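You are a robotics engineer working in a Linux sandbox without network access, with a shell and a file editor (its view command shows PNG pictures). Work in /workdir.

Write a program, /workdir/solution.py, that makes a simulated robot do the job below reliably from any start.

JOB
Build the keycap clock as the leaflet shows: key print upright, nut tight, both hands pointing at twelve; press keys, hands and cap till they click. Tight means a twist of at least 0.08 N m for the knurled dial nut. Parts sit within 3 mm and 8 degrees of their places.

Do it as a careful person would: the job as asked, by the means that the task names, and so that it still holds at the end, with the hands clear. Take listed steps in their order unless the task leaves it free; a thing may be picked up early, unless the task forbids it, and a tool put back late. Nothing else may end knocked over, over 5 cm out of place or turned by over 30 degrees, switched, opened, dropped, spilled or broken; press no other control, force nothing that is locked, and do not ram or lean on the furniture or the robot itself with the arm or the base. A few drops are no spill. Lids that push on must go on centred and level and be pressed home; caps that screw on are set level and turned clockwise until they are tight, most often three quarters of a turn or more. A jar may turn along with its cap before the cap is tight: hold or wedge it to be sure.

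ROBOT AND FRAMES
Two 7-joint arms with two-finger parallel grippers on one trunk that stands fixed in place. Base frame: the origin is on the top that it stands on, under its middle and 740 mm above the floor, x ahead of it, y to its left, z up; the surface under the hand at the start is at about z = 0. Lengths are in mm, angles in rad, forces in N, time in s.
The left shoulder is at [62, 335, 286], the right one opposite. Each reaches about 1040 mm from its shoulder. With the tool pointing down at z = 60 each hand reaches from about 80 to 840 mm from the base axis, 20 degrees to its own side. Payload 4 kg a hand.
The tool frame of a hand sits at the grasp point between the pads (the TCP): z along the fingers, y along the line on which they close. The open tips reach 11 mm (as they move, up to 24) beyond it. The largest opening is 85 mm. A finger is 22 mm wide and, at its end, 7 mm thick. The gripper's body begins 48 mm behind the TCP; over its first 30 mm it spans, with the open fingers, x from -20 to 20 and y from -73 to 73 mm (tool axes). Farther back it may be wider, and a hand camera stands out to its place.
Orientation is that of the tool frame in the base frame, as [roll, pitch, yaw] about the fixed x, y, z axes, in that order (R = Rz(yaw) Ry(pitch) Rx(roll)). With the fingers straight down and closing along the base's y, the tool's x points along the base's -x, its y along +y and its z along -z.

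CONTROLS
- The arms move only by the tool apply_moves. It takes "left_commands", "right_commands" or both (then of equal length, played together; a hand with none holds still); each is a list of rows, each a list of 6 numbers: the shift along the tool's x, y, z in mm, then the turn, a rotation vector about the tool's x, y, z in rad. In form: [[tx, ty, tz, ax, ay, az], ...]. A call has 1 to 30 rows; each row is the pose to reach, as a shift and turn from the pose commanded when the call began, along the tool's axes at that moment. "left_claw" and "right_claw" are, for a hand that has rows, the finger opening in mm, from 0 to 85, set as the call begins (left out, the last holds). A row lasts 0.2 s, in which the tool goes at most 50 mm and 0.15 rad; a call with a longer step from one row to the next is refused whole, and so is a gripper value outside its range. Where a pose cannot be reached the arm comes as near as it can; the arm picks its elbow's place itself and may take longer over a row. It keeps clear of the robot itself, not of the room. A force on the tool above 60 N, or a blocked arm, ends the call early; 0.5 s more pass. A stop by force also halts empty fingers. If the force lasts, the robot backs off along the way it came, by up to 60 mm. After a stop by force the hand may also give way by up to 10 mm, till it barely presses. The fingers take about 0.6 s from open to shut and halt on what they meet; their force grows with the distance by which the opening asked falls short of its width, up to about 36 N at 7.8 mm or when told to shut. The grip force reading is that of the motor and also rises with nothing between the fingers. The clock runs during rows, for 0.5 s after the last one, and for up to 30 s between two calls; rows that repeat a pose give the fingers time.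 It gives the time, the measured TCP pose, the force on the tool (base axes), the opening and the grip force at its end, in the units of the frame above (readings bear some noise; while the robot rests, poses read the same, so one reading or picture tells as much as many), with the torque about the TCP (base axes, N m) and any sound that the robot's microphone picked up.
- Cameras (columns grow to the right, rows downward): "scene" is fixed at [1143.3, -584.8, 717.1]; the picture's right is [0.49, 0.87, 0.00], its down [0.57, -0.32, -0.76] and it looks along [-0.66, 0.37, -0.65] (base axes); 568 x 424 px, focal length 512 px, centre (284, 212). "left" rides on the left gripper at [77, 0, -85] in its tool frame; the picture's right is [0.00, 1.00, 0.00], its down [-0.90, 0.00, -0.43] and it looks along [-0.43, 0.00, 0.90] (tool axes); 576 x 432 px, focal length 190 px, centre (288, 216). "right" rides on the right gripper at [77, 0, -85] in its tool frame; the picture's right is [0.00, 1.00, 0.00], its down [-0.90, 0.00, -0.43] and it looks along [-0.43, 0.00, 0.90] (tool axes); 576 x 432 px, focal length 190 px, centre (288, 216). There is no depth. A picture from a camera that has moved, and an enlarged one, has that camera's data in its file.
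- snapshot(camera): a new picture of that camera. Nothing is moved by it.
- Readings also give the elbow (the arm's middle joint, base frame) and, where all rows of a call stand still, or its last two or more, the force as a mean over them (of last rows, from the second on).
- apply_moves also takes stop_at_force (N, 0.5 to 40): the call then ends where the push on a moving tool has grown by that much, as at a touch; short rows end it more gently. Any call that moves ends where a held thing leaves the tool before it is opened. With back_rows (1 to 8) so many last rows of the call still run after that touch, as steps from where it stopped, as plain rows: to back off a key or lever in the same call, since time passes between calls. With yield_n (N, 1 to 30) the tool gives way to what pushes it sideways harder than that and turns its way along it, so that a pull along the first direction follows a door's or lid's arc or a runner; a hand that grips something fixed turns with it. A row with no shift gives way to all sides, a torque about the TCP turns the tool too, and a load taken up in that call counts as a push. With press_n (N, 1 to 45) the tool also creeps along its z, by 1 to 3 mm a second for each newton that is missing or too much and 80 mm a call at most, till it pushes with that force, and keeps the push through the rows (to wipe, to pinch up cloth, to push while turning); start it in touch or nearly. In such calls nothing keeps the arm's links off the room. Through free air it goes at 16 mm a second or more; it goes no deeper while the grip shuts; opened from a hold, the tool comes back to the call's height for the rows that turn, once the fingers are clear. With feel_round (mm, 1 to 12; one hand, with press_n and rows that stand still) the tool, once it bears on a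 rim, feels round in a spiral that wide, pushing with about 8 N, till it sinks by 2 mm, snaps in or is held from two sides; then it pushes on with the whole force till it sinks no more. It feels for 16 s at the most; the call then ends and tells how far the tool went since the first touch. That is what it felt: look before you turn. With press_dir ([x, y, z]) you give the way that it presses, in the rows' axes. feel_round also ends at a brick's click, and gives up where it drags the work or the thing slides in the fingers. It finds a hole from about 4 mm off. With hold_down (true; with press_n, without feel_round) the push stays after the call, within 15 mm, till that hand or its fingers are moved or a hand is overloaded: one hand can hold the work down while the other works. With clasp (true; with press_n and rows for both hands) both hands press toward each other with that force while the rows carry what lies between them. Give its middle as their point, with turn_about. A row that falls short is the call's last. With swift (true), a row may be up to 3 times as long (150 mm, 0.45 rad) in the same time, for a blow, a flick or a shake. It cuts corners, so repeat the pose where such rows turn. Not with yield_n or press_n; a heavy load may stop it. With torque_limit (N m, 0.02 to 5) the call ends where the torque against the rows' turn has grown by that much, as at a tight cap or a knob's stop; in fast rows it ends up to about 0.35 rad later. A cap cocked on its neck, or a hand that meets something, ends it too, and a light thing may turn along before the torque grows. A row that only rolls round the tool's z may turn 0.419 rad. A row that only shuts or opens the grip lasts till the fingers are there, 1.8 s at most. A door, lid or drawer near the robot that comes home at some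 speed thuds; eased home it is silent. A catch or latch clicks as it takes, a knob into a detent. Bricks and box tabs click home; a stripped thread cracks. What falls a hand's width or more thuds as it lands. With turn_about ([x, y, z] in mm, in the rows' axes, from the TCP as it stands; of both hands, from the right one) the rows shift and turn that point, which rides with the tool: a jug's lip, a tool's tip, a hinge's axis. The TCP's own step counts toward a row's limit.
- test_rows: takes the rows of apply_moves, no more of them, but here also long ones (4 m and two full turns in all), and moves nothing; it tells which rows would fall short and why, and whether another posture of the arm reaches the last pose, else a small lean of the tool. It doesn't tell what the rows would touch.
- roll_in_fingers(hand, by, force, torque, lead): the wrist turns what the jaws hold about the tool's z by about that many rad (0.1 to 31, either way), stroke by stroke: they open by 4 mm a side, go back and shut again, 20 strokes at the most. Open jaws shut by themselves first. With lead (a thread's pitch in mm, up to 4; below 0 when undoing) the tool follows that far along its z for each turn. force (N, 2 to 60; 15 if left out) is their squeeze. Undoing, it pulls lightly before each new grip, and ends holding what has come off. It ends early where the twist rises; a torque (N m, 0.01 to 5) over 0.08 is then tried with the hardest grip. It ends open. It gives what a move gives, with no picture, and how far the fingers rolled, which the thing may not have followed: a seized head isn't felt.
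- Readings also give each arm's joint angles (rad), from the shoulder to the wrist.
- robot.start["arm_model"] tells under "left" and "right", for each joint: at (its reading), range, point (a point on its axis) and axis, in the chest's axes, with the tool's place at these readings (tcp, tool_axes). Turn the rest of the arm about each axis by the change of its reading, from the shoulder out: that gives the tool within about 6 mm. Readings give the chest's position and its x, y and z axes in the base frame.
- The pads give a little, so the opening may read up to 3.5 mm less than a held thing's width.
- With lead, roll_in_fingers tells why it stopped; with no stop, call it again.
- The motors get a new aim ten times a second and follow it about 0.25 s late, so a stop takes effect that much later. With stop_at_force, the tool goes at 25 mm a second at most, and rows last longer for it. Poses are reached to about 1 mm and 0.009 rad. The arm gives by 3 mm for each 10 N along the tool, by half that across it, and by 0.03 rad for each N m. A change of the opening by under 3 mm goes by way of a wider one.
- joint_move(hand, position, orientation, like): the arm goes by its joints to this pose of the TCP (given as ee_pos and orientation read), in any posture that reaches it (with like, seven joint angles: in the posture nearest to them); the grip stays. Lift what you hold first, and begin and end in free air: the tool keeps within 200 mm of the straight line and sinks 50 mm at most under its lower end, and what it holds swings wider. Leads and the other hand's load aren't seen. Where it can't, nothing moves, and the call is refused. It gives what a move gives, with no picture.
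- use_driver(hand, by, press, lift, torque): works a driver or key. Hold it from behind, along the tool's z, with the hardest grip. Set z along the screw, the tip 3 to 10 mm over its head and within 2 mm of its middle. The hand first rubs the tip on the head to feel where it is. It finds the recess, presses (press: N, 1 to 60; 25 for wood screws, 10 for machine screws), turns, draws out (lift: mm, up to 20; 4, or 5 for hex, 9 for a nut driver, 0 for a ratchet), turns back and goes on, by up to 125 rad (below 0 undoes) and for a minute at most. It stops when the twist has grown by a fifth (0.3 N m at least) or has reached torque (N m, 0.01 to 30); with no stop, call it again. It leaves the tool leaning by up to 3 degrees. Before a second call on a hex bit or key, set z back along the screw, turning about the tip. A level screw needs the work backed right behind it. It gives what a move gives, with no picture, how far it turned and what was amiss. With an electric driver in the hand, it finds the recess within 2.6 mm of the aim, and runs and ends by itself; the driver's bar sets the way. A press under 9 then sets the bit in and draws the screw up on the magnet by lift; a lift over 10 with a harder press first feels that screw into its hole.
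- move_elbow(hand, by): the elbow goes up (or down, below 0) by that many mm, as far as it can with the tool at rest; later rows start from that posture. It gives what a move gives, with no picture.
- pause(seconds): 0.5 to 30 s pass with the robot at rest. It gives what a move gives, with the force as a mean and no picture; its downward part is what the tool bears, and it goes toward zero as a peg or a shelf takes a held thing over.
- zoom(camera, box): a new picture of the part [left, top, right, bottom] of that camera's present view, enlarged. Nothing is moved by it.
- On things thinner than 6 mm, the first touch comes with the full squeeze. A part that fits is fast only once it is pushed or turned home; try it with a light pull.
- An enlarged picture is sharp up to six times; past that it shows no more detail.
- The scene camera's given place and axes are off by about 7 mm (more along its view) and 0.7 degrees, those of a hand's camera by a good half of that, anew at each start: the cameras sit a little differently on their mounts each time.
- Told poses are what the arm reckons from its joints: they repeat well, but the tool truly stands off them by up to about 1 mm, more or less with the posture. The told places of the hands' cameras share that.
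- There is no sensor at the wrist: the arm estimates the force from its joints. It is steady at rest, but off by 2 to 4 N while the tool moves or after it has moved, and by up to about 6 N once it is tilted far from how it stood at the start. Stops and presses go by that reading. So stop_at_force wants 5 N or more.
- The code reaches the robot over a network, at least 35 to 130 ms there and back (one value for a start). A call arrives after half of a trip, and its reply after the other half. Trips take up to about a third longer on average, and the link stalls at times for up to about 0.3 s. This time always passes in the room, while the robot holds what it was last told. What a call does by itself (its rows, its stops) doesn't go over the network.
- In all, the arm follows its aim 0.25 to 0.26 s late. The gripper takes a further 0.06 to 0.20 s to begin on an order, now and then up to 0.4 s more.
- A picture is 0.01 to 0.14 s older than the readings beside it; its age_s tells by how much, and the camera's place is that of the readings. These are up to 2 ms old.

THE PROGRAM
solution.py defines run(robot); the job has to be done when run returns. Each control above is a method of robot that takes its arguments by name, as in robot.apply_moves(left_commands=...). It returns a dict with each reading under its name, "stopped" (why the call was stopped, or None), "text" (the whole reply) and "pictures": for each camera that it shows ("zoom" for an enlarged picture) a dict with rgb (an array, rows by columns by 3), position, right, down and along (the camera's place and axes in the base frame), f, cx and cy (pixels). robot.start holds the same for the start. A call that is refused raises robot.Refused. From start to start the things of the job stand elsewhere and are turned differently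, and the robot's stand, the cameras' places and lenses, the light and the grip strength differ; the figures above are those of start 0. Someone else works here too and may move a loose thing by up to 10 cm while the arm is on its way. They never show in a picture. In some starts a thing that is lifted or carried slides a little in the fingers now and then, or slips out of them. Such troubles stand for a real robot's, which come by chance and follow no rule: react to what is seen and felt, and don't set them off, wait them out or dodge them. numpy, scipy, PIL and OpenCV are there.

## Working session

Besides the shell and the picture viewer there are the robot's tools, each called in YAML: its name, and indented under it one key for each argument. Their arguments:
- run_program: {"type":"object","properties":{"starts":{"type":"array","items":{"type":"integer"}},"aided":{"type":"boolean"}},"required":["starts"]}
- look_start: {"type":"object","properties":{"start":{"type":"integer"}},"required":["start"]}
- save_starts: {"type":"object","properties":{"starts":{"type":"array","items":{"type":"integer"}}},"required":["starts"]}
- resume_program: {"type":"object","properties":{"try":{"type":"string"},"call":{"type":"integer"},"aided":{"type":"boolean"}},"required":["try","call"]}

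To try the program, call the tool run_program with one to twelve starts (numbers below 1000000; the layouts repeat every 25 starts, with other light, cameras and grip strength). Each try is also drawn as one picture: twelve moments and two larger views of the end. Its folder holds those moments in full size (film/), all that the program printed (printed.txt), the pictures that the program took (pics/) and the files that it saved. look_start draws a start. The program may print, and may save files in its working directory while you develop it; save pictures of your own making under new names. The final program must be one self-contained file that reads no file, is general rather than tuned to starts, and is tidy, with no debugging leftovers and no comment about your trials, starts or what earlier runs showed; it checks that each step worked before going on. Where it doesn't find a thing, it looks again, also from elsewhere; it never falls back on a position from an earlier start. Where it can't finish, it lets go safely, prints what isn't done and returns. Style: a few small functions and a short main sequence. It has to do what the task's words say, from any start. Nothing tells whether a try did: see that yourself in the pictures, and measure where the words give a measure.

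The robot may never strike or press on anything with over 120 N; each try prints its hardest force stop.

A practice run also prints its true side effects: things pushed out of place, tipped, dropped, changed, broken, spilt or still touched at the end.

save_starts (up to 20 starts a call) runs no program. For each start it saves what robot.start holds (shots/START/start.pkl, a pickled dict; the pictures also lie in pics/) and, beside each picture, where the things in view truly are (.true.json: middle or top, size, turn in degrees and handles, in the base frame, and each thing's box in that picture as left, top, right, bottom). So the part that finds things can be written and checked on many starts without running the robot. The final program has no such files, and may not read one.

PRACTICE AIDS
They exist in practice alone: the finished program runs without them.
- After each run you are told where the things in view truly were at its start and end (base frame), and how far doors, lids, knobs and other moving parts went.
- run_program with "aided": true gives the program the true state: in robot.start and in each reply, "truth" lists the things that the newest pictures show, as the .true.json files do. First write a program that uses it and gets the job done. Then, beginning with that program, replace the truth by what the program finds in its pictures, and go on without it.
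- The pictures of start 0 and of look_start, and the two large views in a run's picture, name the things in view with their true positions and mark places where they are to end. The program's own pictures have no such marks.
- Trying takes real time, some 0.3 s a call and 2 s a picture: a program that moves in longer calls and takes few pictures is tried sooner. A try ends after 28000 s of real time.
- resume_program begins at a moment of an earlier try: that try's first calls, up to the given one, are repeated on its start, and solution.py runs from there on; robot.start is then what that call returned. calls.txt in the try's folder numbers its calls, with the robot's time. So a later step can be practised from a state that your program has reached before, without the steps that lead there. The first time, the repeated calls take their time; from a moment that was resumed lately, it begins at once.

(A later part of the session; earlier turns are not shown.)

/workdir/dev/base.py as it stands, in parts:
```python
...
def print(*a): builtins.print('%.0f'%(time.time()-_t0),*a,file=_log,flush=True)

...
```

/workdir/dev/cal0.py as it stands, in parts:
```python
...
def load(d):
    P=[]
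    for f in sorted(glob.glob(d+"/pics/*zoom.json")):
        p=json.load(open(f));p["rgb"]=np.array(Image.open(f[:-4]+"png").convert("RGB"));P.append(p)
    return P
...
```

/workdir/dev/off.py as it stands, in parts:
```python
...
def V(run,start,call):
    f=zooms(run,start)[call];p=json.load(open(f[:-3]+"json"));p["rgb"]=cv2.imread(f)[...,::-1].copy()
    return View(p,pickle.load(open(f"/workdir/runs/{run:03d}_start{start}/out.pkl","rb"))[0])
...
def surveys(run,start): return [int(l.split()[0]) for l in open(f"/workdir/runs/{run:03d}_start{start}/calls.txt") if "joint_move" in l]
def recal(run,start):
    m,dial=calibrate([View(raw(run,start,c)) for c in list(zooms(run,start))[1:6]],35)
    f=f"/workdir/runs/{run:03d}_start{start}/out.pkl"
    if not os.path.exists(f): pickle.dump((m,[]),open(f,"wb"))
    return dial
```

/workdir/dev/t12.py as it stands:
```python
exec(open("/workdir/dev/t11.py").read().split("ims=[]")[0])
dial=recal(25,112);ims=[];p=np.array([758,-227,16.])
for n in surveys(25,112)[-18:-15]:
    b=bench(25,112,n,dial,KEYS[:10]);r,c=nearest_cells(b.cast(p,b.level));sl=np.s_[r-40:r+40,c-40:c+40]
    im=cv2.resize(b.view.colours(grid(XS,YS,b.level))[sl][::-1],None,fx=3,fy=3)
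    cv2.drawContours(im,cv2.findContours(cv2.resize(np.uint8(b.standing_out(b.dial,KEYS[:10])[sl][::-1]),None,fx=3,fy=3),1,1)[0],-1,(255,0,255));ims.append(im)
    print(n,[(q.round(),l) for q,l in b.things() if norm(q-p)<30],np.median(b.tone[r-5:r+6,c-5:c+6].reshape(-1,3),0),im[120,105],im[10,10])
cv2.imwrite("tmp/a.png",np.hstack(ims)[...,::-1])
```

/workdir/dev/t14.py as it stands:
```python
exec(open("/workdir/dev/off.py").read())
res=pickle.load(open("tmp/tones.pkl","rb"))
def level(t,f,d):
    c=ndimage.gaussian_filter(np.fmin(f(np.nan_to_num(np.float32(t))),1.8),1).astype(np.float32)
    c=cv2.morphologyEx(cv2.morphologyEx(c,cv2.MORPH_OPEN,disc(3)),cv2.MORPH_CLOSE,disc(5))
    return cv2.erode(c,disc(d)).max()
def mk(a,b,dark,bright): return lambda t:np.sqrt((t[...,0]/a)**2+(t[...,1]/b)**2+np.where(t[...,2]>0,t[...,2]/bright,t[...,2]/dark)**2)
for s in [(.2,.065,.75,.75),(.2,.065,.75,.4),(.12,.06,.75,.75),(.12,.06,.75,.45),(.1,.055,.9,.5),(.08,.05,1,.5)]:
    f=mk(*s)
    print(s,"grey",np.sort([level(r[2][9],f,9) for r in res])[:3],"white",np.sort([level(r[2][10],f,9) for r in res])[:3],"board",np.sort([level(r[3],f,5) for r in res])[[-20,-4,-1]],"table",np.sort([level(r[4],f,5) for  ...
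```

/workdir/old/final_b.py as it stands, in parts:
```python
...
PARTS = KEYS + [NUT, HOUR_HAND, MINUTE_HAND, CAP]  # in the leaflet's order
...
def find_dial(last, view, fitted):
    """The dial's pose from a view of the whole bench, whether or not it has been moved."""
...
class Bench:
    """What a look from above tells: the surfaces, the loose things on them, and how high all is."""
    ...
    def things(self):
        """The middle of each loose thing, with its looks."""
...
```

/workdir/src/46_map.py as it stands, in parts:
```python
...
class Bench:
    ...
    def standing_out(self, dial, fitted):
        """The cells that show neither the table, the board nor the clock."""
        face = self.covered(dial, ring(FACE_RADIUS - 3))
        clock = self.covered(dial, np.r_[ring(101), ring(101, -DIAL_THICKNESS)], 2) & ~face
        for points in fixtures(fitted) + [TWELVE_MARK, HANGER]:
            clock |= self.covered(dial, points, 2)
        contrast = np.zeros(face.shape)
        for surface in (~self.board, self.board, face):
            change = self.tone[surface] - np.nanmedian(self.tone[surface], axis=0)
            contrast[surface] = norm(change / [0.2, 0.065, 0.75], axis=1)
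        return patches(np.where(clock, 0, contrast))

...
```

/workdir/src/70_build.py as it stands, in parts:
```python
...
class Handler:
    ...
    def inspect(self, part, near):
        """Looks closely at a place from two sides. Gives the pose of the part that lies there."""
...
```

```bash
cd /workdir && cat src/70_build.py; cat src/42_pose.py src/44_print.py
```

```text
# ---------------------------------------------------------------- fetching parts

LOOKOUTS = [(520, -175, 380), (450, -215, 360), (590, -215, 360)]
BENCH_THIRDS = [(520, -200, 15), (230, -200, 15), (810, -200, 15)]
ROUGH_FACE_HEIGHT = 35
TRIES = 18


class Handler:
    """Keeps track of the bench, and finds, takes and lays down parts."""

    def __init__(self, robot):
        self.arm = Arm(robot)
        self.dial = self.bench = None
        self.fitted = []  # the parts that are on the dial
        self.held = self.grip = None  # the part in the fingers, and the tool's pose in its frame
        self.first_look = None  # the bench as it was before the present part was touched
        self.tried = []  # where the present part was looked for in vain
        self.attempt = 0

    def carries(self):
        return self.held is not None and self.arm.width > 6 and not self.arm.clicked

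    def persist(self, action, *arguments):
        """Tries a step till it works. After a setback the fingers keep only a part that they carry."""
        for attempt in range(TRIES):
            self.attempt = attempt
            try:
                if attempt and not self.carries():
                    self.release()
                return action(*arguments)
            except Setback:
                if attempt == TRIES - 1:
                    raise

    def seat(self, part):
        return self.dial @ shift(*part.seat)

    def lookout(self):
        return pointing_down(LOOKOUTS[self.attempt % len(LOOKOUTS)], -np.pi / 2)

    def travel(self, goal, claw=None):
        """Goes to a tool pose, no higher than it takes to clear what is on the bench."""
        start, body = self.arm.aim, np.r_[fingers(round(self.arm.width)), HOUSING]
        if self.held:
            body = np.r_[body, moved(inv(self.grip), self.held.points)]
        level = max(pose[2, 3] + 12 - self.bench.headroom(moved(pose, body)) for pose in path(start, goal))
        over = [shift(z=level - pose[2, 3]) @ pose for pose in (start, goal) if pose[2, 3] < level]
        for pose in over + [goal]:
            self.arm.move(pose, claw)

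    def calibrate_camera(self):
        """Looks at the dial from several sides to learn how the camera sits on its mount."""
        self.arm.straighten(self.lookout())
        view, views = self.arm.look(BENCH_THIRDS[0], 1.8), []
        for yaw, pitch in zip((-1.6, -1.6, 0, 1.6, 1.6), (-0.4, 0.45, 0, 0.45, -0.4)):
            middle = spot_dial(view, ROUGH_FACE_HEIGHT)[:3, 3]
            aimed = pointing_down(middle, heading(middle - SHOULDER) + yaw) @ turn(y=pitch)
            self.arm.move(aimed @ shift(-10, 0, -105))
            view = self.arm.look(middle, 1.7)
            views.append(view)
        self.arm.mount_error, self.dial = calibrate(views, ROUGH_FACE_HEIGHT)

    def survey(self):
        """Looks over the whole bench from above."""
        self.arm.rise(140)
        self.arm.move(self.lookout(), None if self.held else 85)
        self.arm.straighten(self.lookout())
        views = [self.arm.look(third, 2) for third in BENCH_THIRDS]
        self.dial = find_dial(self.dial, views[0], self.fitted)
        self.bench = Bench(views, self.dial, self.fitted, self.first_look)
        self.first_look = self.first_look or self.bench

    def likeliest_place(self, part):
        """Where something looks most like the part; it may also lie loose on its own seat."""
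        options = [(place, np.log1p(((looks - part.looks) / [0.08, 0.08, 0.2, 1.7, 6]) ** 2).sum())
                   for place, looks in self.bench.things()]
        options.append((part.middle(self.seat(part)), 6))
        return min(options, key=lambda o: o[1] + 3 * sum(norm(o[0] - old) < 10 for old in self.tried))[0]

    def inspect(self, part, near):
        """Looks closely at a place from two sides. Gives the pose of the part that lies there."""
        views, sides = [], np.array([-1.5, 1.5]) + (0, 0.9, -0.9)[len(self.tried) % 3]
        self.tried.append(near)
        for side in sorted(sides, key=lambda side: abs(side - posture(self.arm.aim)[6])):
            self.travel(viewpoint(near, side, self.bench), part.width + ROOM)
            views.append(self.arm.look(near, 4.5))
        pose, score = search_pose(part, near, views)
        taken = [other.middle(self.seat(other)) for other in self.fitted]
        if score < 0.58 or any(norm(part.middle(pose) - place) < 6 for place in taken):
            raise Setback("it was not found")
        pose = settled(part, pose, self.bench.floor[nearest_cells(pose[:3, 3])])
        if part.kind == "key" and tilt(pose) < 0.8:
            pose = print_upright(part, pose, views)
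        self.tried.pop()
        return pose

    def pick(self, part, pose, tool, grip):
        """Grips a part, after a last look whether it is still there."""
        self.travel(tool @ shift(z=-28), part.width + ROOM)
        drift, score = slide_onto(part, pose, self.arm.look(part.middle(pose), 4))
        if score < 0.35 or norm(drift[:3, 3]) > 3:
            raise Setback("it is no longer where it was seen")
        self.arm.move(drift @ tool, stop_at_force=12)
        self.arm.shut_on(part.width)
        self.held, self.grip = part, grip

    def release(self):
        """Opens the fingers a little and draws them back."""
        self.arm.set_claw(min(self.arm.width + ROOM, 85))
        self.held = None
        self.arm.move(self.arm.aim @ shift(z=-35))

    def set_down(self):
        """Lays the held part on a free spot, as upright as the grip allows. Gives its new place."""
        spot = self.bench.free_spot(self.arm.aim[:3, 3])
        ways = list(ways_to_set_down(self.held, self.grip, spot, self.bench))
        if not ways:
            raise Setback("there is no room to set it down")
        tool = min(ways, key=itemgetter(1))[0]
        self.travel(shift(z=15) @ tool)
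        self.arm.play([tool], stop_at_force=8)
        self.release()
        return spot + 6 * UP

    def fetch(self, part):
        """Takes the part squarely from above, first laying it down anew as often as that takes."""
        self.survey()
        if self.held:
            self.set_down()
            self.survey()
        near = self.likeliest_place(part)
        for _ in range(6):
            pose = self.inspect(part, near)
            self.bench.take_away(part, pose)
            tool, grip = choose_grip(part, pose, self.dial, self.bench)
            self.pick(part, pose, tool, grip)
            squarely = tilt(pose) < 0.01 and np.allclose(pose @ grip, tool)
            if squarely and fits_on(part, grip, self.dial, self.bench):
                return
            near = self.set_down()
        raise Setback("it would not stand upright")

    def leave(self):
        """Lays down whatever is carried and takes the hand clear."""
        with suppress(Setback):
            if self.carries():
                self.set_down()
        with suppress(Setback):
            self.release()
            self.arm.rise(200)


# ---------------------------------------------------------------- building

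TIGHT = 0.08  # N m


class Builder(Handler):
    """Puts parts on the dial and makes them fast."""

    def home(self):
        """The tool's pose with the held part on its seat."""
        return seat_for(self.held, self.grip, self.dial) @ self.grip

    def look_at(self, part, pose):
        """Looks closely at the dial and at a part on or over it. Gives the part's pose and a score."""
        views = [self.arm.look(self.dial[:3, 3], 1.2), self.arm.look(moved(pose, part.points.mean(0)), 3.3)]
        self.dial = track_dial(self.dial, views, self.fitted)
        angles = np.arange(-0.8, 0.81, 0.05) if part.kind == "hand" else [0]
        return fit_turned(part.shape, pose, angles, views[1:], free=(0, 1, 5))

    def confirm(self, part):
        """Looks whether the part sits in its place."""
        pose, score = self.look_at(part, self.seat(part))
        miss = as_row(inv(self.seat(part)) @ pose)
        if score < 0.4 or norm(miss[:2]) > 2.5 or (part.kind in ("key", "hand") and abs(miss[5]) > 0.12):
            raise Setback("it does not sit in its place")

    def line_up(self, part, height):
        """Brings the held part right over its seat, minding how a hand has turned in the fingers."""
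        for _ in range(4):
            expected = self.arm.tool @ inv(self.grip)
            pose, score = self.look_at(part, expected)
            turned = heading((inv(expected) @ pose)[:, 0]) if part.kind == "hand" else 0
            if not self.carries() or (part.kind == "hand" and score < 0.55):
                raise Setback("it has slipped")
            self.grip = turn(z=-turned) @ self.grip
            if abs(turned) > 0.3:
                raise Setback("it has turned too far in the fingers")
            goal = shift(z=height) @ self.home()
            self.arm.play([goal @ turn(z=-turned * share) for share in (0.67, 0.33, 0, 0)], stop_at_force=6)
            if abs(turned) < 0.03:
                return
        raise Setback("it could not be lined up")

    def lower(self, part):
        """Lowers the held part in stages till it bears on something. Gives the gap left to its seat."""
        over = 20 if part.kind == "key" else SPINDLE_TOP + 12 - part.seat[2]
        heights = [over] + {"nut": [THREAD + 2], "hand": [7, 3]}.get(part.kind, [3])
        self.travel(shift(z=over) @ self.home())
        for height, next_height in pairwise(heights):
            self.line_up(part, height)
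            self.arm.play([shift(z=next_height) @ self.home()], stop_at_force=6)
        self.arm.press(5, 6.5)
        gap = self.arm.tool[2, 3] - self.home()[2, 3]
        if part.seat[2] + gap > SPINDLE_TOP - 2:
            raise Setback("it missed the spindle")
        return gap

    def press_from_above(self, part):
        """Presses a part that lies on its seat home with the fingertips."""
        top = pointing_down(moved(self.seat(part), (part.height + TIP) * UP), heading(self.arm.aim[:, 0]))
        self.arm.move(shift(z=18) @ top, 9 if part.kind == "hand" else 2)
        self.arm.play([shift(z=3) @ top], stop_at_force=6)
        self.arm.press(5, 8, 11, 14, 18)
        self.arm.play([shift(z=25) @ top] * 2)
        self.arm.set_claw(part.width + ROOM)
        if not self.arm.clicked:
            raise Setback("it did not click")

    def press_on(self, part):
        """Fetches a part and presses it home, no harder than it takes to click."""
        if not self.arm.clicked:
            self.fetch(part)
            if self.lower(part) < 2.5:
                self.arm.press(9, 11, 14)
            self.release()
        if not self.arm.clicked:
            self.confirm(part)
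            self.press_from_above(part)

    def set_on_thread(self, nut):
        """Fetches the nut and leaves it level on top of its thread."""
        self.fetch(nut)
        gap = self.lower(nut)
        self.release()
        pose, score = self.look_at(nut, self.dial @ shift(z=THREAD))
        if gap > THREAD + 5 or score < 0.4 or norm((pose - self.dial)[:2, 3]) > 1.5:
            raise Setback("it did not reach its thread")

    def turn_nut(self, strokes, press):
        """One stroke, long while the nut is far from the end. Tells whether the dial turned along."""
        turns = sum(angle for angle, _ in strokes) / (2 * np.pi)
        if self.arm.width > NUT.width + 1 or posture(self.arm.tool)[6] < -2.4:
            place = moved(self.dial, (TIP + 2 + max(THREAD - turns, 0)) * UP)
            self.arm.set_claw(NUT.width + ROOM)
            self.arm.move(pointing_down(place, heading(place - SHOULDER) + 2.75), stop_at_force=12)
            self.arm.shut_on(NUT.width)
        angle = min(max(2 * np.pi * (THREAD - 0.5 - turns), 0.25), posture(self.arm.tool)[6] + 2.75)
        self.arm.roll(angle, press_n=press)
        strokes.append((angle, self.arm.reply["right_moment"][2]))
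        before, view = self.dial, self.arm.look(self.dial[:3, 3], 1.2)
        self.dial = track_dial(before, [view], self.fitted, np.arange(0, -0.3, -0.07))
        return heading((inv(before) @ self.dial)[:, 0]) < -0.05

    def tighten_nut(self, strokes):
        """Turns the nut till the whole dial turns along, or till the fingers slip on it with a hard twist."""
        self.approach_again(NUT)
        dragged = 0
        while len(strokes) < 90:
            dragged = dragged + 1 if self.turn_nut(strokes, 3 + 3 * dragged) else 0
            angles, twists = np.transpose(strokes)
            past_end = np.cumsum(angles) > 2 * np.pi * THREAD
            twist = twists[-12:].mean() - twists[~past_end].mean()
            slips = past_end.sum() > 15 and twist > TIGHT * (1 + 10 / past_end.sum())
            if dragged + past_end[-1] > 1 or slips:
                return self.release()
        raise Setback("it did not get tight")

    def approach_again(self, part):
        """After a setback: finds the dial anew and comes to a fitted part from another side."""
        if self.attempt:
            self.survey()
            side = self.attempt % 5 - 2
            self.travel(viewpoint(part.middle(self.seat(part)), side, self.bench), part.width + ROOM)

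    def check(self, part):
        self.approach_again(part)
        self.confirm(part)

    def fit(self, part):
        """One step of the leaflet: puts a part on, makes it fast and looks at the result."""
        self.first_look, self.tried = None, []
        self.persist(self.set_on_thread if part is NUT else self.press_on, part)
        self.fitted.append(part)
        if part is NUT:
            self.persist(self.tighten_nut, [])
        self.arm.clicked = False
        self.persist(self.check, part)


def park_left_arm(robot):
    """Lifts the left hand and takes it to its own side, out of the way."""
    axes = Rotation.from_euler("xyz", robot.start["left_orientation"]).inv()
    aside = max(250 - robot.start["left_ee_pos"][1], 0)
    way = np.r_[np.linspace([0, 0, 25], [0, 0, 100], 4), np.linspace([0, 0, 100], [0, aside, 100], 10)]
    robot.apply_moves(left_commands=np.c_[axes.apply(way), 0 * way].tolist())


def run(robot):
    builder, to_do = Builder(robot), list(PARTS)
    try:
        park_left_arm(robot)
        builder.persist(builder.calibrate_camera)
        while to_do:
            builder.fit(to_do[0])
            to_do.pop(0)
    except (Setback, robot.Refused) as trouble:
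        print(f"Not done: {', '.join(part.name for part in to_do)} ({trouble}).")
    if builder.arm.loosened:
        print("Not done: a part that had clicked has popped loose again.")
    builder.leave()

def lying_ways(part):
    """Groups of Euler angles (ZXZ, degrees) for the ways a part may lie, upright first."""
    if part.kind == "hand":
        return [product(range(0, 360, 2), [0], [0]), product(range(0, 360, 3), [90], (-96, 96)),
                product(range(0, 360, 3), range(-48, 49, 8), [0]),
                product(range(0, 360, 3), range(132, 229, 8), [0])]
    if part.kind == "key":
        return [product(range(0, 90, 5), [0], [0]), product(range(0, 90, 5), [180], [0]),
                product(range(0, 360, 5), [100], [0]),
                product(range(0, 360, 20), (15, 28, 41), range(0, 90, 10))]
    return [[(0, 0, 0)], product(range(0, 360, 10), (20, 40, 90, 160), [0])]


def edge_windows(view, reach):
    """For 8 directions and every third pixel: how plainly edges run through the pixels around it."""
    image = cv2.GaussianBlur(np.sqrt(view.rgb.astype(np.float32)), (0, 0), 1.5)
    down, right = np.gradient(image, axis=(0, 1))
    steps = np.array([norm(x * right + y * down, axis=2) for x, y, _ in ring(1, count=16)[:8]])
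    plain = np.maximum(steps - 2 * np.roll(steps, 4, 0), 0) / (steps.max(0) + 0.15)
    plain = ndimage.gaussian_filter(plain, (0, 1.5, 1.5))[:, ::3, ::3]
    return sliding_window_view(np.pad(plain, [(0, 0)] + 2 * [(reach, reach)]), (2 * reach + 1,) * 2, (1, 2))


def slide_onto(part, pose, view):
    """The level shift that puts a part onto its edges in one view, and the score there."""
    level = shift(*pose[:3, 3])
    seen, score = fit_edges(reframed(part.shape, inv(level) @ pose), level, [view], (10, 5, 2), (0, 1))
    return seen @ inv(level), score


def search_pose(part, near, views, reach=28):
    """Tries all ways of lying around a point. Gives the pose that fits the views best, and its score."""
    offsets = np.mgrid[-13:13:0.7, -13:13:0.7, -10:10:1.0].reshape(3, -1).T
    shifts = [np.rint((view.project(near + offsets) - view.project(near)) / 3) for view in views]
    slots = (np.clip(shifts, -reach, reach) + reach).astype(int) @ [1, 2 * reach + 1]
    windows = [edge_windows(view, reach) for view in views]

    def best_place(angles):
        rotation = Rotation.from_euler("ZXZ", angles, degrees=True).as_rotvec()
        pose, votes = step(np.r_[near, rotation]) @ shift(z=-part.height / 2), 0
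        for view, window, slot in zip(views, windows, slots):
            _, pixels, normals = visible_edges(part.shape[::2], pose, view)
            seen = view.covers(pixels, 3)
            column, row = np.rint(pixels[seen].T / 3).astype(int)
            way = np.rint(heading(normals[seen].T) * 8 / np.pi).astype(int) % 8
            votes = votes + window[way, row, column].sum(0).ravel()[slot] / len(seen)
        return votes.max(), shift(*offsets[votes.argmax()]) @ pose

    starts = [max(map(best_place, group), key=itemgetter(0))[1] for group in lying_ways(part)]
    fits = [fit_edges(part.shape, pose, views, (4, 3, 2)) for pose in starts]
    best, _ = max(fits, key=lambda fit: fit[1] + 0.04 * (tilt(fit[0]) < 0.06))
    return best, np.mean([slide_onto(part, best, view)[1] for view in views])



def settled(part, pose, floor):
    """A measured pose made level, and put on the floor under it, as far as it nearly is."""
    if part is NUT and pose[2, 2] < 0:
        pose = pose @ pointing_down(UP * part.height, 0)
    if tilt(pose) > 0.1 or np.ptp(part.points[:, :2] @ pose[2, :2]) > 3:
        return pose
    foot = floor if abs(pose[2, 3] - floor) < 3 else pose[2, 3]
    return shift(*part.middle(pose)[:2], foot) @ turn(z=heading(pose[:, 0]))

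def glyph(character, width, height):
    canvas = np.zeros((160, 160), np.uint8)
    cv2.putText(canvas, character, (30, 120), cv2.FONT_HERSHEY_SIMPLEX, 4, 255, 17)
    if character == "1":
        cv2.line(canvas, (52, 120), (96, 120), 255, 15)
    left, top, wide, high = cv2.boundingRect(canvas)
    return cv2.resize(canvas[top:top + high, left:left + wide], (width, height), interpolation=cv2.INTER_AREA)


def legend(key):
    """What a key's print looks like, 5 px to the mm."""
    text = key.name.split()[-1]
    width, height, gap = (22, 32, 2) if len(text) == 2 else (16, 23, 1)
    ink = np.hstack([np.pad(glyph(character, width, height), [(6, 6), (gap, gap)]) for character in text])
    return cv2.GaussianBlur(ink.astype(np.float32), (0, 0), 1.2)


def print_upright(key, pose, views):
    """Checks that the key bears its own print, and turns its frame so that the print is upright."""
    marks, readings = np.arange(-6.2, 6.21, 0.2), []
    for view, quarter in product(views, range(4)):
        turned = pose @ turn(z=quarter * np.pi / 2)
        light = view.colours(moved(turned, grid(marks, -marks, key.height))).astype(np.float32).mean(2)
        ink = cv2.GaussianBlur(light - np.median(light), (0, 0), 1)
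        ink *= np.sign((ink[10:-10, 10:-10] ** 3).sum())
        matches = {other: cv2.matchTemplate(ink, legend(other), cv2.TM_CCOEFF_NORMED).max() for other in KEYS}
        readings.append((max(matches.values()), matches[key], turned))
    best, own, pose = max(readings, key=itemgetter(0))
    if own < max(0.68, best - 0.015):
        raise Setback("the print is not the expected one")
    return pose
```

```bash
cd /workdir && cat dev/ed.py && PYTHONPATH=dev python - <<'E'
from ed import sub
import inspect
print(inspect.signature(sub))
E
python - <<'E'
p="/workdir/src/46_map.py";s=open(p).read()
a="""            contrast[surface] = norm(change / [0.2, 0.065, 0.75], axis=1)
"""
b="""            change[change[:, 2] < 0, 2] /= 1.9  # a darker patch may be a mere shadow
            contrast[surface] = norm(change / [0.16, 0.065, 0.4], axis=1)
"""
assert a in s
open(p,"w").write(s.replace(a,b))
E
sed -i 's/for s in \[.*\]:/for s in [(.2,.065,.75,.75),(.2,.065,.76,.4),(.16,.065,.76,.4),(.14,.062,.76,.4)]:/' dev/t14.py; python dev/t14.py; python dev/t12.py
```

```text
def sub(path, old, new):
    s=open(path).read(); assert s.count(old)==1,(path,old,s.count(old)); open(path,"w").write(s.replace(old,new))
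def between(path, a, b, new):
    s=open(path).read(); i=s.index(a); j=s.index(b,i) if b else len(s); open(path,"w").write(s[:i]+new+s[j:])
(path, old, new)
(0.2, 0.065, 0.75, 0.75) grey [1.42 1.42 1.45] white [0.92 1.06 1.11] board [0.69 0.76 1.  ] table [0.77 0.93 1.69]
(0.2, 0.065, 0.76, 0.4) grey [1.48 1.5  1.52] white [1.16 1.19 1.3 ] board [0.69 0.76 1.3 ] table [0.77 0.95 1.69]
(0.16, 0.065, 0.76, 0.4) grey [1.51 1.53 1.55] white [1.16 1.21 1.32] board [0.7  0.77 1.32] table [0.78 0.95 1.69]
(0.14, 0.062, 0.76, 0.4) grey [1.59 1.61 1.64] white [1.17 1.25 1.37] board [0.73 0.81 1.36] table [0.8  0.99 1.69]
414 [(array([ 760., -227.,   15.]), array([-0.06,  0.05,  0.36,  6.65, 10.  ]))] [-0.06  0.05  0.38] [185 185 184] [166 155 147]
427 [(array([ 760., -226.,   15.]), array([-0.06,  0.05,  0.34,  6.32, 11.4 ]))] [-0.06  0.05  0.34] [236 236 235] [185 174 164]
442 [(array([ 759., -227.,   15.]), array([-0.06,  0.05,  0.33,  6.37, 10.  ]))] [-0.06  0.05  0.39] [249 249 249] [172 161 153]
```

```bash
cd /workdir && cat > dev/t15.py <<'E'
import os;os.environ["OMP_NUM_THREADS"]=os.environ["OPENBLAS_NUM_THREADS"]="1"
exec(open("/workdir/dev/t11.py").read().split("ims=[]")[0])
import multiprocessing as mp
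old={}
exec(open("/workdir/old/final_b.py").read(),old)
def pick(b,part):
    return min(b.things(),key=lambda o:np.log1p(((o[1]-part.looks)/[.08,.08,.2,1.7,6])**2).sum())[0]
def work(d):
    run,start=int(d[5:8]),int(d.split("start")[1])
    try: dial=recal(run,start)
    except Setback: return None
    n=surveys(run,start)[1]
    vs=[V(run,start,n+i) for i in(1,2,3)];dial=find_dial(dial,vs[0],[])
    b=Bench(vs,dial,[]);o=old["Bench"](vs,dial,[])
    diff=[p.name for p in PARTS if norm(pick(b,p)-pick(o,p))>4]
    return start,len(list(o.things())),len(list(b.things())),diff,int((b.fixed!=o.fixed).sum()),int(b.loose.sum()-o.loose.sum())
with mp.Pool(2) as pool:
    for r in pool.imap(work,sorted(glob.glob("runs/019_*")+glob.glob("runs/02[0135]_*"))):
        print(r,end="; ",flush=True)
E
time python dev/t15.py
```

```text
(1, 18, 19, ['cap'], 382, 194); (10, 18, 20, ['key F11'], 1140, 136); (4, 20, 19, ['key F11'], 726, 153); (5, 18, 18, [], 1119, 151); (7, 18, 25, [], 867, 167); (9, 21, 20, ['key F11'], 841, 172); (11, 18, 17, [], 1410, 155); (27, 18, 18, ['key F11'], 1745, 124); None; (50, 22, 26, [], 1085, 168); (53, 18, 18, [], 1228, 109); (6, 19, 19, [], 1355, 117); (61, 20, 20, [], 1748, 171); (8, 18, 18, ['key F11'], 1016, 150); (75, 19, 19, [], 455, 194); (76, 18, 18, [], 624, 163); (77, 18, 17, [], 2075, 126); (78, 18, 17, [], 594, 149); (79, 20, 22, [], 2481, 141); (80, 18, 18, ['key F11'], 1309, 144); (81, 18, 18, [], 234, 81); (82, 32, 21, [], 2813, 135); (84, 21, 20, ['key F11'], 1529, 123); (85, 17, 19, [], 2013, 242); (12, 35, 37, ['key F11'], 4602, 196); (13, 20, 18, [], 974, 126); (14, 19, 17, [], 1391, 138); (15, 18, 18, ['key F11'], 1272, 126); (16, 19, 19, ['key F11'], 856, 163); (17, 18, 18, [], 1436, 133); (18, 18, 18, [], 672, 131); (19, 23, 19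, ['key F11'], 423, 138); (20, 17, 18, ['key F11'], 2511, 147); (21, 33, 19, [], 1294, 224); (112, 19, 20, ['key F11'], 2321, 313); (114, 21, 20, [], 600, 161); (116, 18, 21, [], 637, 141); (118, 19, 18, [], 513, 192); (119, 23, 19, [], 491, 124); (133, 18, 18, [], 669, 106); (140, 18, 18, [], 1806, 120); (145, 18, 18, [], 830, 136); (161, 24, 23, [], 1728, 160); (22, 18, 18, ['key F11'], 1146, 169); (23, 21, 19, [], 642, 169); (24, 20, 19, ['key F8'], 160, 281); 
real	1m55.806s
user	3m41.461s
sys	0m5.113s
```

View /workdir/tmp/a.png

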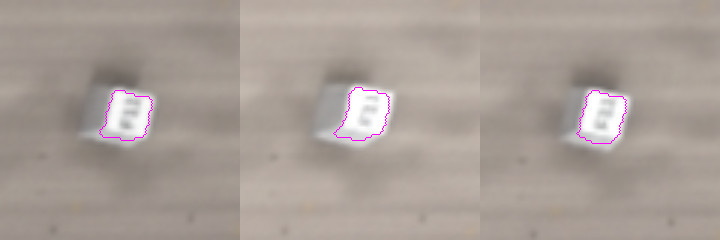

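```bash
cd /workdir && cat > dev/t16.py <<'E'
import os;os.environ["OMP_NUM_THREADS"]=os.environ["OPENBLAS_NUM_THREADS"]="1"
exec(open("/workdir/dev/t11.py").read().split("ims=[]")[0])
import multiprocessing as mp
old={}
exec(open("/workdir/old/final_b.py").read(),old)
def rank(b,part):
    return sorted([(np.log1p(((l-part.looks)/[.08,.08,.2,1.7,6])**2).sum(),p,l) for p,l in b.things()],key=itemgetter(0))
def work(d):
    run,start=int(d[5:8]),int(d.split("start")[1])
    S=surveys(run,start)
    if len(S)!=17: return None
    try: dial=recal(run,start)
    except Setback: return None
    out={}
    for k in range(16):
        n=S[1+k]
        vs=[V(run,start,n+i) for i in(1,2,3)];dial=find_dial(dial,vs[0],PARTS[:k])
        b=Bench(vs,dial,PARTS[:k]);o=old["Bench"](vs,dial,old["PARTS"][:k])
        out[k]=(rank(o,PARTS[k]),rank(b,PARTS[k]))
    return start,out
with mp.Pool(2) as pool:
    res=[r for r in pool.map(work,sorted(glob.glob("runs/019_*")+glob.glob("runs/02[0135]_*")),1) if r]
pickle.dump(res,open("tmp/ranks.pkl","wb"));print(len(res))
E
time python dev/t16.py
cat > dev/t17.py <<'E'
exec(open("/workdir/dev/off.py").read())
res=pickle.load(open("tmp/ranks.pkl","rb"))
for k in range(16):
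    d=[(s,o[k][0][0][1].round(),o[k][0][0][0].round(1),o[k][1][0][1].round(),o[k][1][0][0].round(1)) for s,o in res if norm(o[k][0][0][1]-o[k][1][0][1])>3]
    L=np.array([o[k][1][0][2] for s,o in res])
    print(PARTS[k].name,np.array(PARTS[k].looks),"med",np.median(L,0),"sd",L.std(0),"margin old %.1f new %.1f"%tuple(min(o[k][i][1][0]-o[k][i][0][0] for s,o in res if len(o[k][i])>1) for i in(0,1)),d)
E
python dev/t17.py
```

```text
18
key F1 [ 0.46 -0.48 -0.4   9.5  14.  ] med [ 0.46 -0.48 -0.45  9.71 13.51] sd [0.03 0.03 0.06 0.36 0.5 ] margin old 5.1 new 5.1 []
key F2 [ 0.06 -0.89 -0.35  9.5  14.  ] med [ 0.08 -0.89 -0.39 10.46 14.76] sd [0.01 0.07 0.08 0.32 0.57] margin old 2.3 new 2.3 []
key F3 [-0.57 -0.41 -0.8   9.5  14.  ] med [-0.57 -0.42 -0.81 10.27 15.21] sd [0.04 0.03 0.1  0.53 0.61] margin old 4.9 new 4.9 []
key F4 [-0.75  0.09 -0.55  9.5  14.  ] med [-0.78  0.09 -0.57 10.25 14.87] sd [0.07 0.01 0.09 0.52 0.79] margin old 3.7 new 3.7 []
key F5 [-0.26  0.49 -0.4   9.5  14.  ] med [-0.26  0.49 -0.48 10.12 14.14] sd [0.05 0.05 0.09 0.34 0.69] margin old 1.0 new 1.0 []
key F6 [ 0.19  0.54 -0.55  9.5  14.  ] med [ 0.21  0.56 -0.54 10.26 15.18] sd [0.02 0.04 0.09 0.36 0.39] margin old 4.1 new 4.1 []
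key F7 [ 0.32  0.24 -0.1   9.5  14.  ] med [ 0.34  0.24 -0.1  10.26 14.42] sd [0.03 0.01 0.06 0.42 0.52] margin old 4.2 new 4.1 []
key F8 [ 0.21 -0.15 -0.9   9.5  14.  ] med [ 0.22 -0.16 -0.95  7.51 14.66] sd [0.02 0.02 0.1  1.13 1.87] margin old 2.7 new 2.6 [(1, array([ 766., -119.,   15.]), np.float64(1.5), array([ 769., -118.,   15.]), np.float64(1.8))]
key F9 [-0.06  0.09 -0.9   9.5  14.  ] med [-0.06  0.08 -0.91  8.16 12.29] sd [0.01 0.02 0.19 0.39 0.7 ] margin old 0.3 new 0.3 []
key F10 [-0.09  0.1  -0.05  9.5  14.  ] med [-0.08  0.1  -0.    8.24 11.4 ] sd [0.   0.   0.11 0.48 0.61] margin old 1.0 new 1.0 []
key F11 [-0.08  0.08  0.3   9.5  14.  ] med [-0.07  0.08  0.4   6.93  9.95] sd [0.01 0.01 0.06 0.54 1.99] margin old 3.3 new 3.6 []
key F12 [ 0.78  0.02 -0.6   9.5  14.  ] med [ 0.83  0.02 -0.77 10.12 15.21] sd [0.04 0.02 0.12 0.53 0.8 ] margin old 3.3 new 3.2 []
dial nut [ 0.15 -0.7  -0.25 13.   15.  ] med [ 0.16 -0.7  -0.33 12.75 15.72] sd [0.01 0.02 0.13 0.19 0.42] margin old 10.5 new 10.5 []
hour hand [-0.06  0.1  -0.9   8.   38.  ] med [-0.06  0.1  -0.93  8.22 38.05] sd [0.01 0.01 0.08 0.29 2.75] margin old 1.6 new 1.0 []
minute hand [ 0.84  0.03 -0.4   8.   57.  ] med [ 0.83  0.02 -0.43  8.17 60.29] sd [0.04 0.01 0.05 0.19 2.45] margin old 1.5 new 1.4 []
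real	2m22.216s
user	4m29.624s
sys	0m9.809s
Traceback (most recent call last):
  File "/workdir/dev/t17.py", line 6, in <module>
    print(PARTS[k].name,np.array(PARTS[k].looks),"med",np.median(L,0),"sd",L.std(0),"margin old %.1f new %.1f"%tuple(min(o[k][i][1][0]-o[k][i][0][0] for s,o in res if len(o[k][i])>1) for i in(0,1)),d)
                                                                                                               ~~~~~^^^^^^^^^^^^^^^^^^^^^^^^^^^^^^^^^^^^^^^^^^^^^^^^^^^^^^^^^^^^^^^^^^^^^^^^^^^^^^^^^
  File "/workdir/dev/t17.py", line 6, in <genexpr>
    print(PARTS[k].name,np.array(PARTS[k].looks),"med",np.median(L,0),"sd",L.std(0),"margin old %.1f new %.1f"%tuple(min(o[k][i][1][0]-o[k][i][0][0] for s,o in res if len(o[k][i])>1) for i in(0,1)),d)
                                                                                                                     ~~~^^^^^^^^^^^^^^^^^^^^^^^^^^^^^^^^^^^^^^^^^^^^^^^^^^^^^^^^^^^^^^
ValueError: min() iterable argument is empty
```

```bash
cd /workdir && ./build && cp solution.py old/final_c.py && diff old/final_b.py solution.py
```

```text
undefined set() 1146 lines
537c537,538
<             contrast[surface] = norm(change / [0.2, 0.065, 0.75], axis=1)
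---
>             change[change[:, 2] < 0, 2] /= 1.9  # a darker patch may be a mere shadow
>             contrast[surface] = norm(change / [0.16, 0.065, 0.4], axis=1)
```

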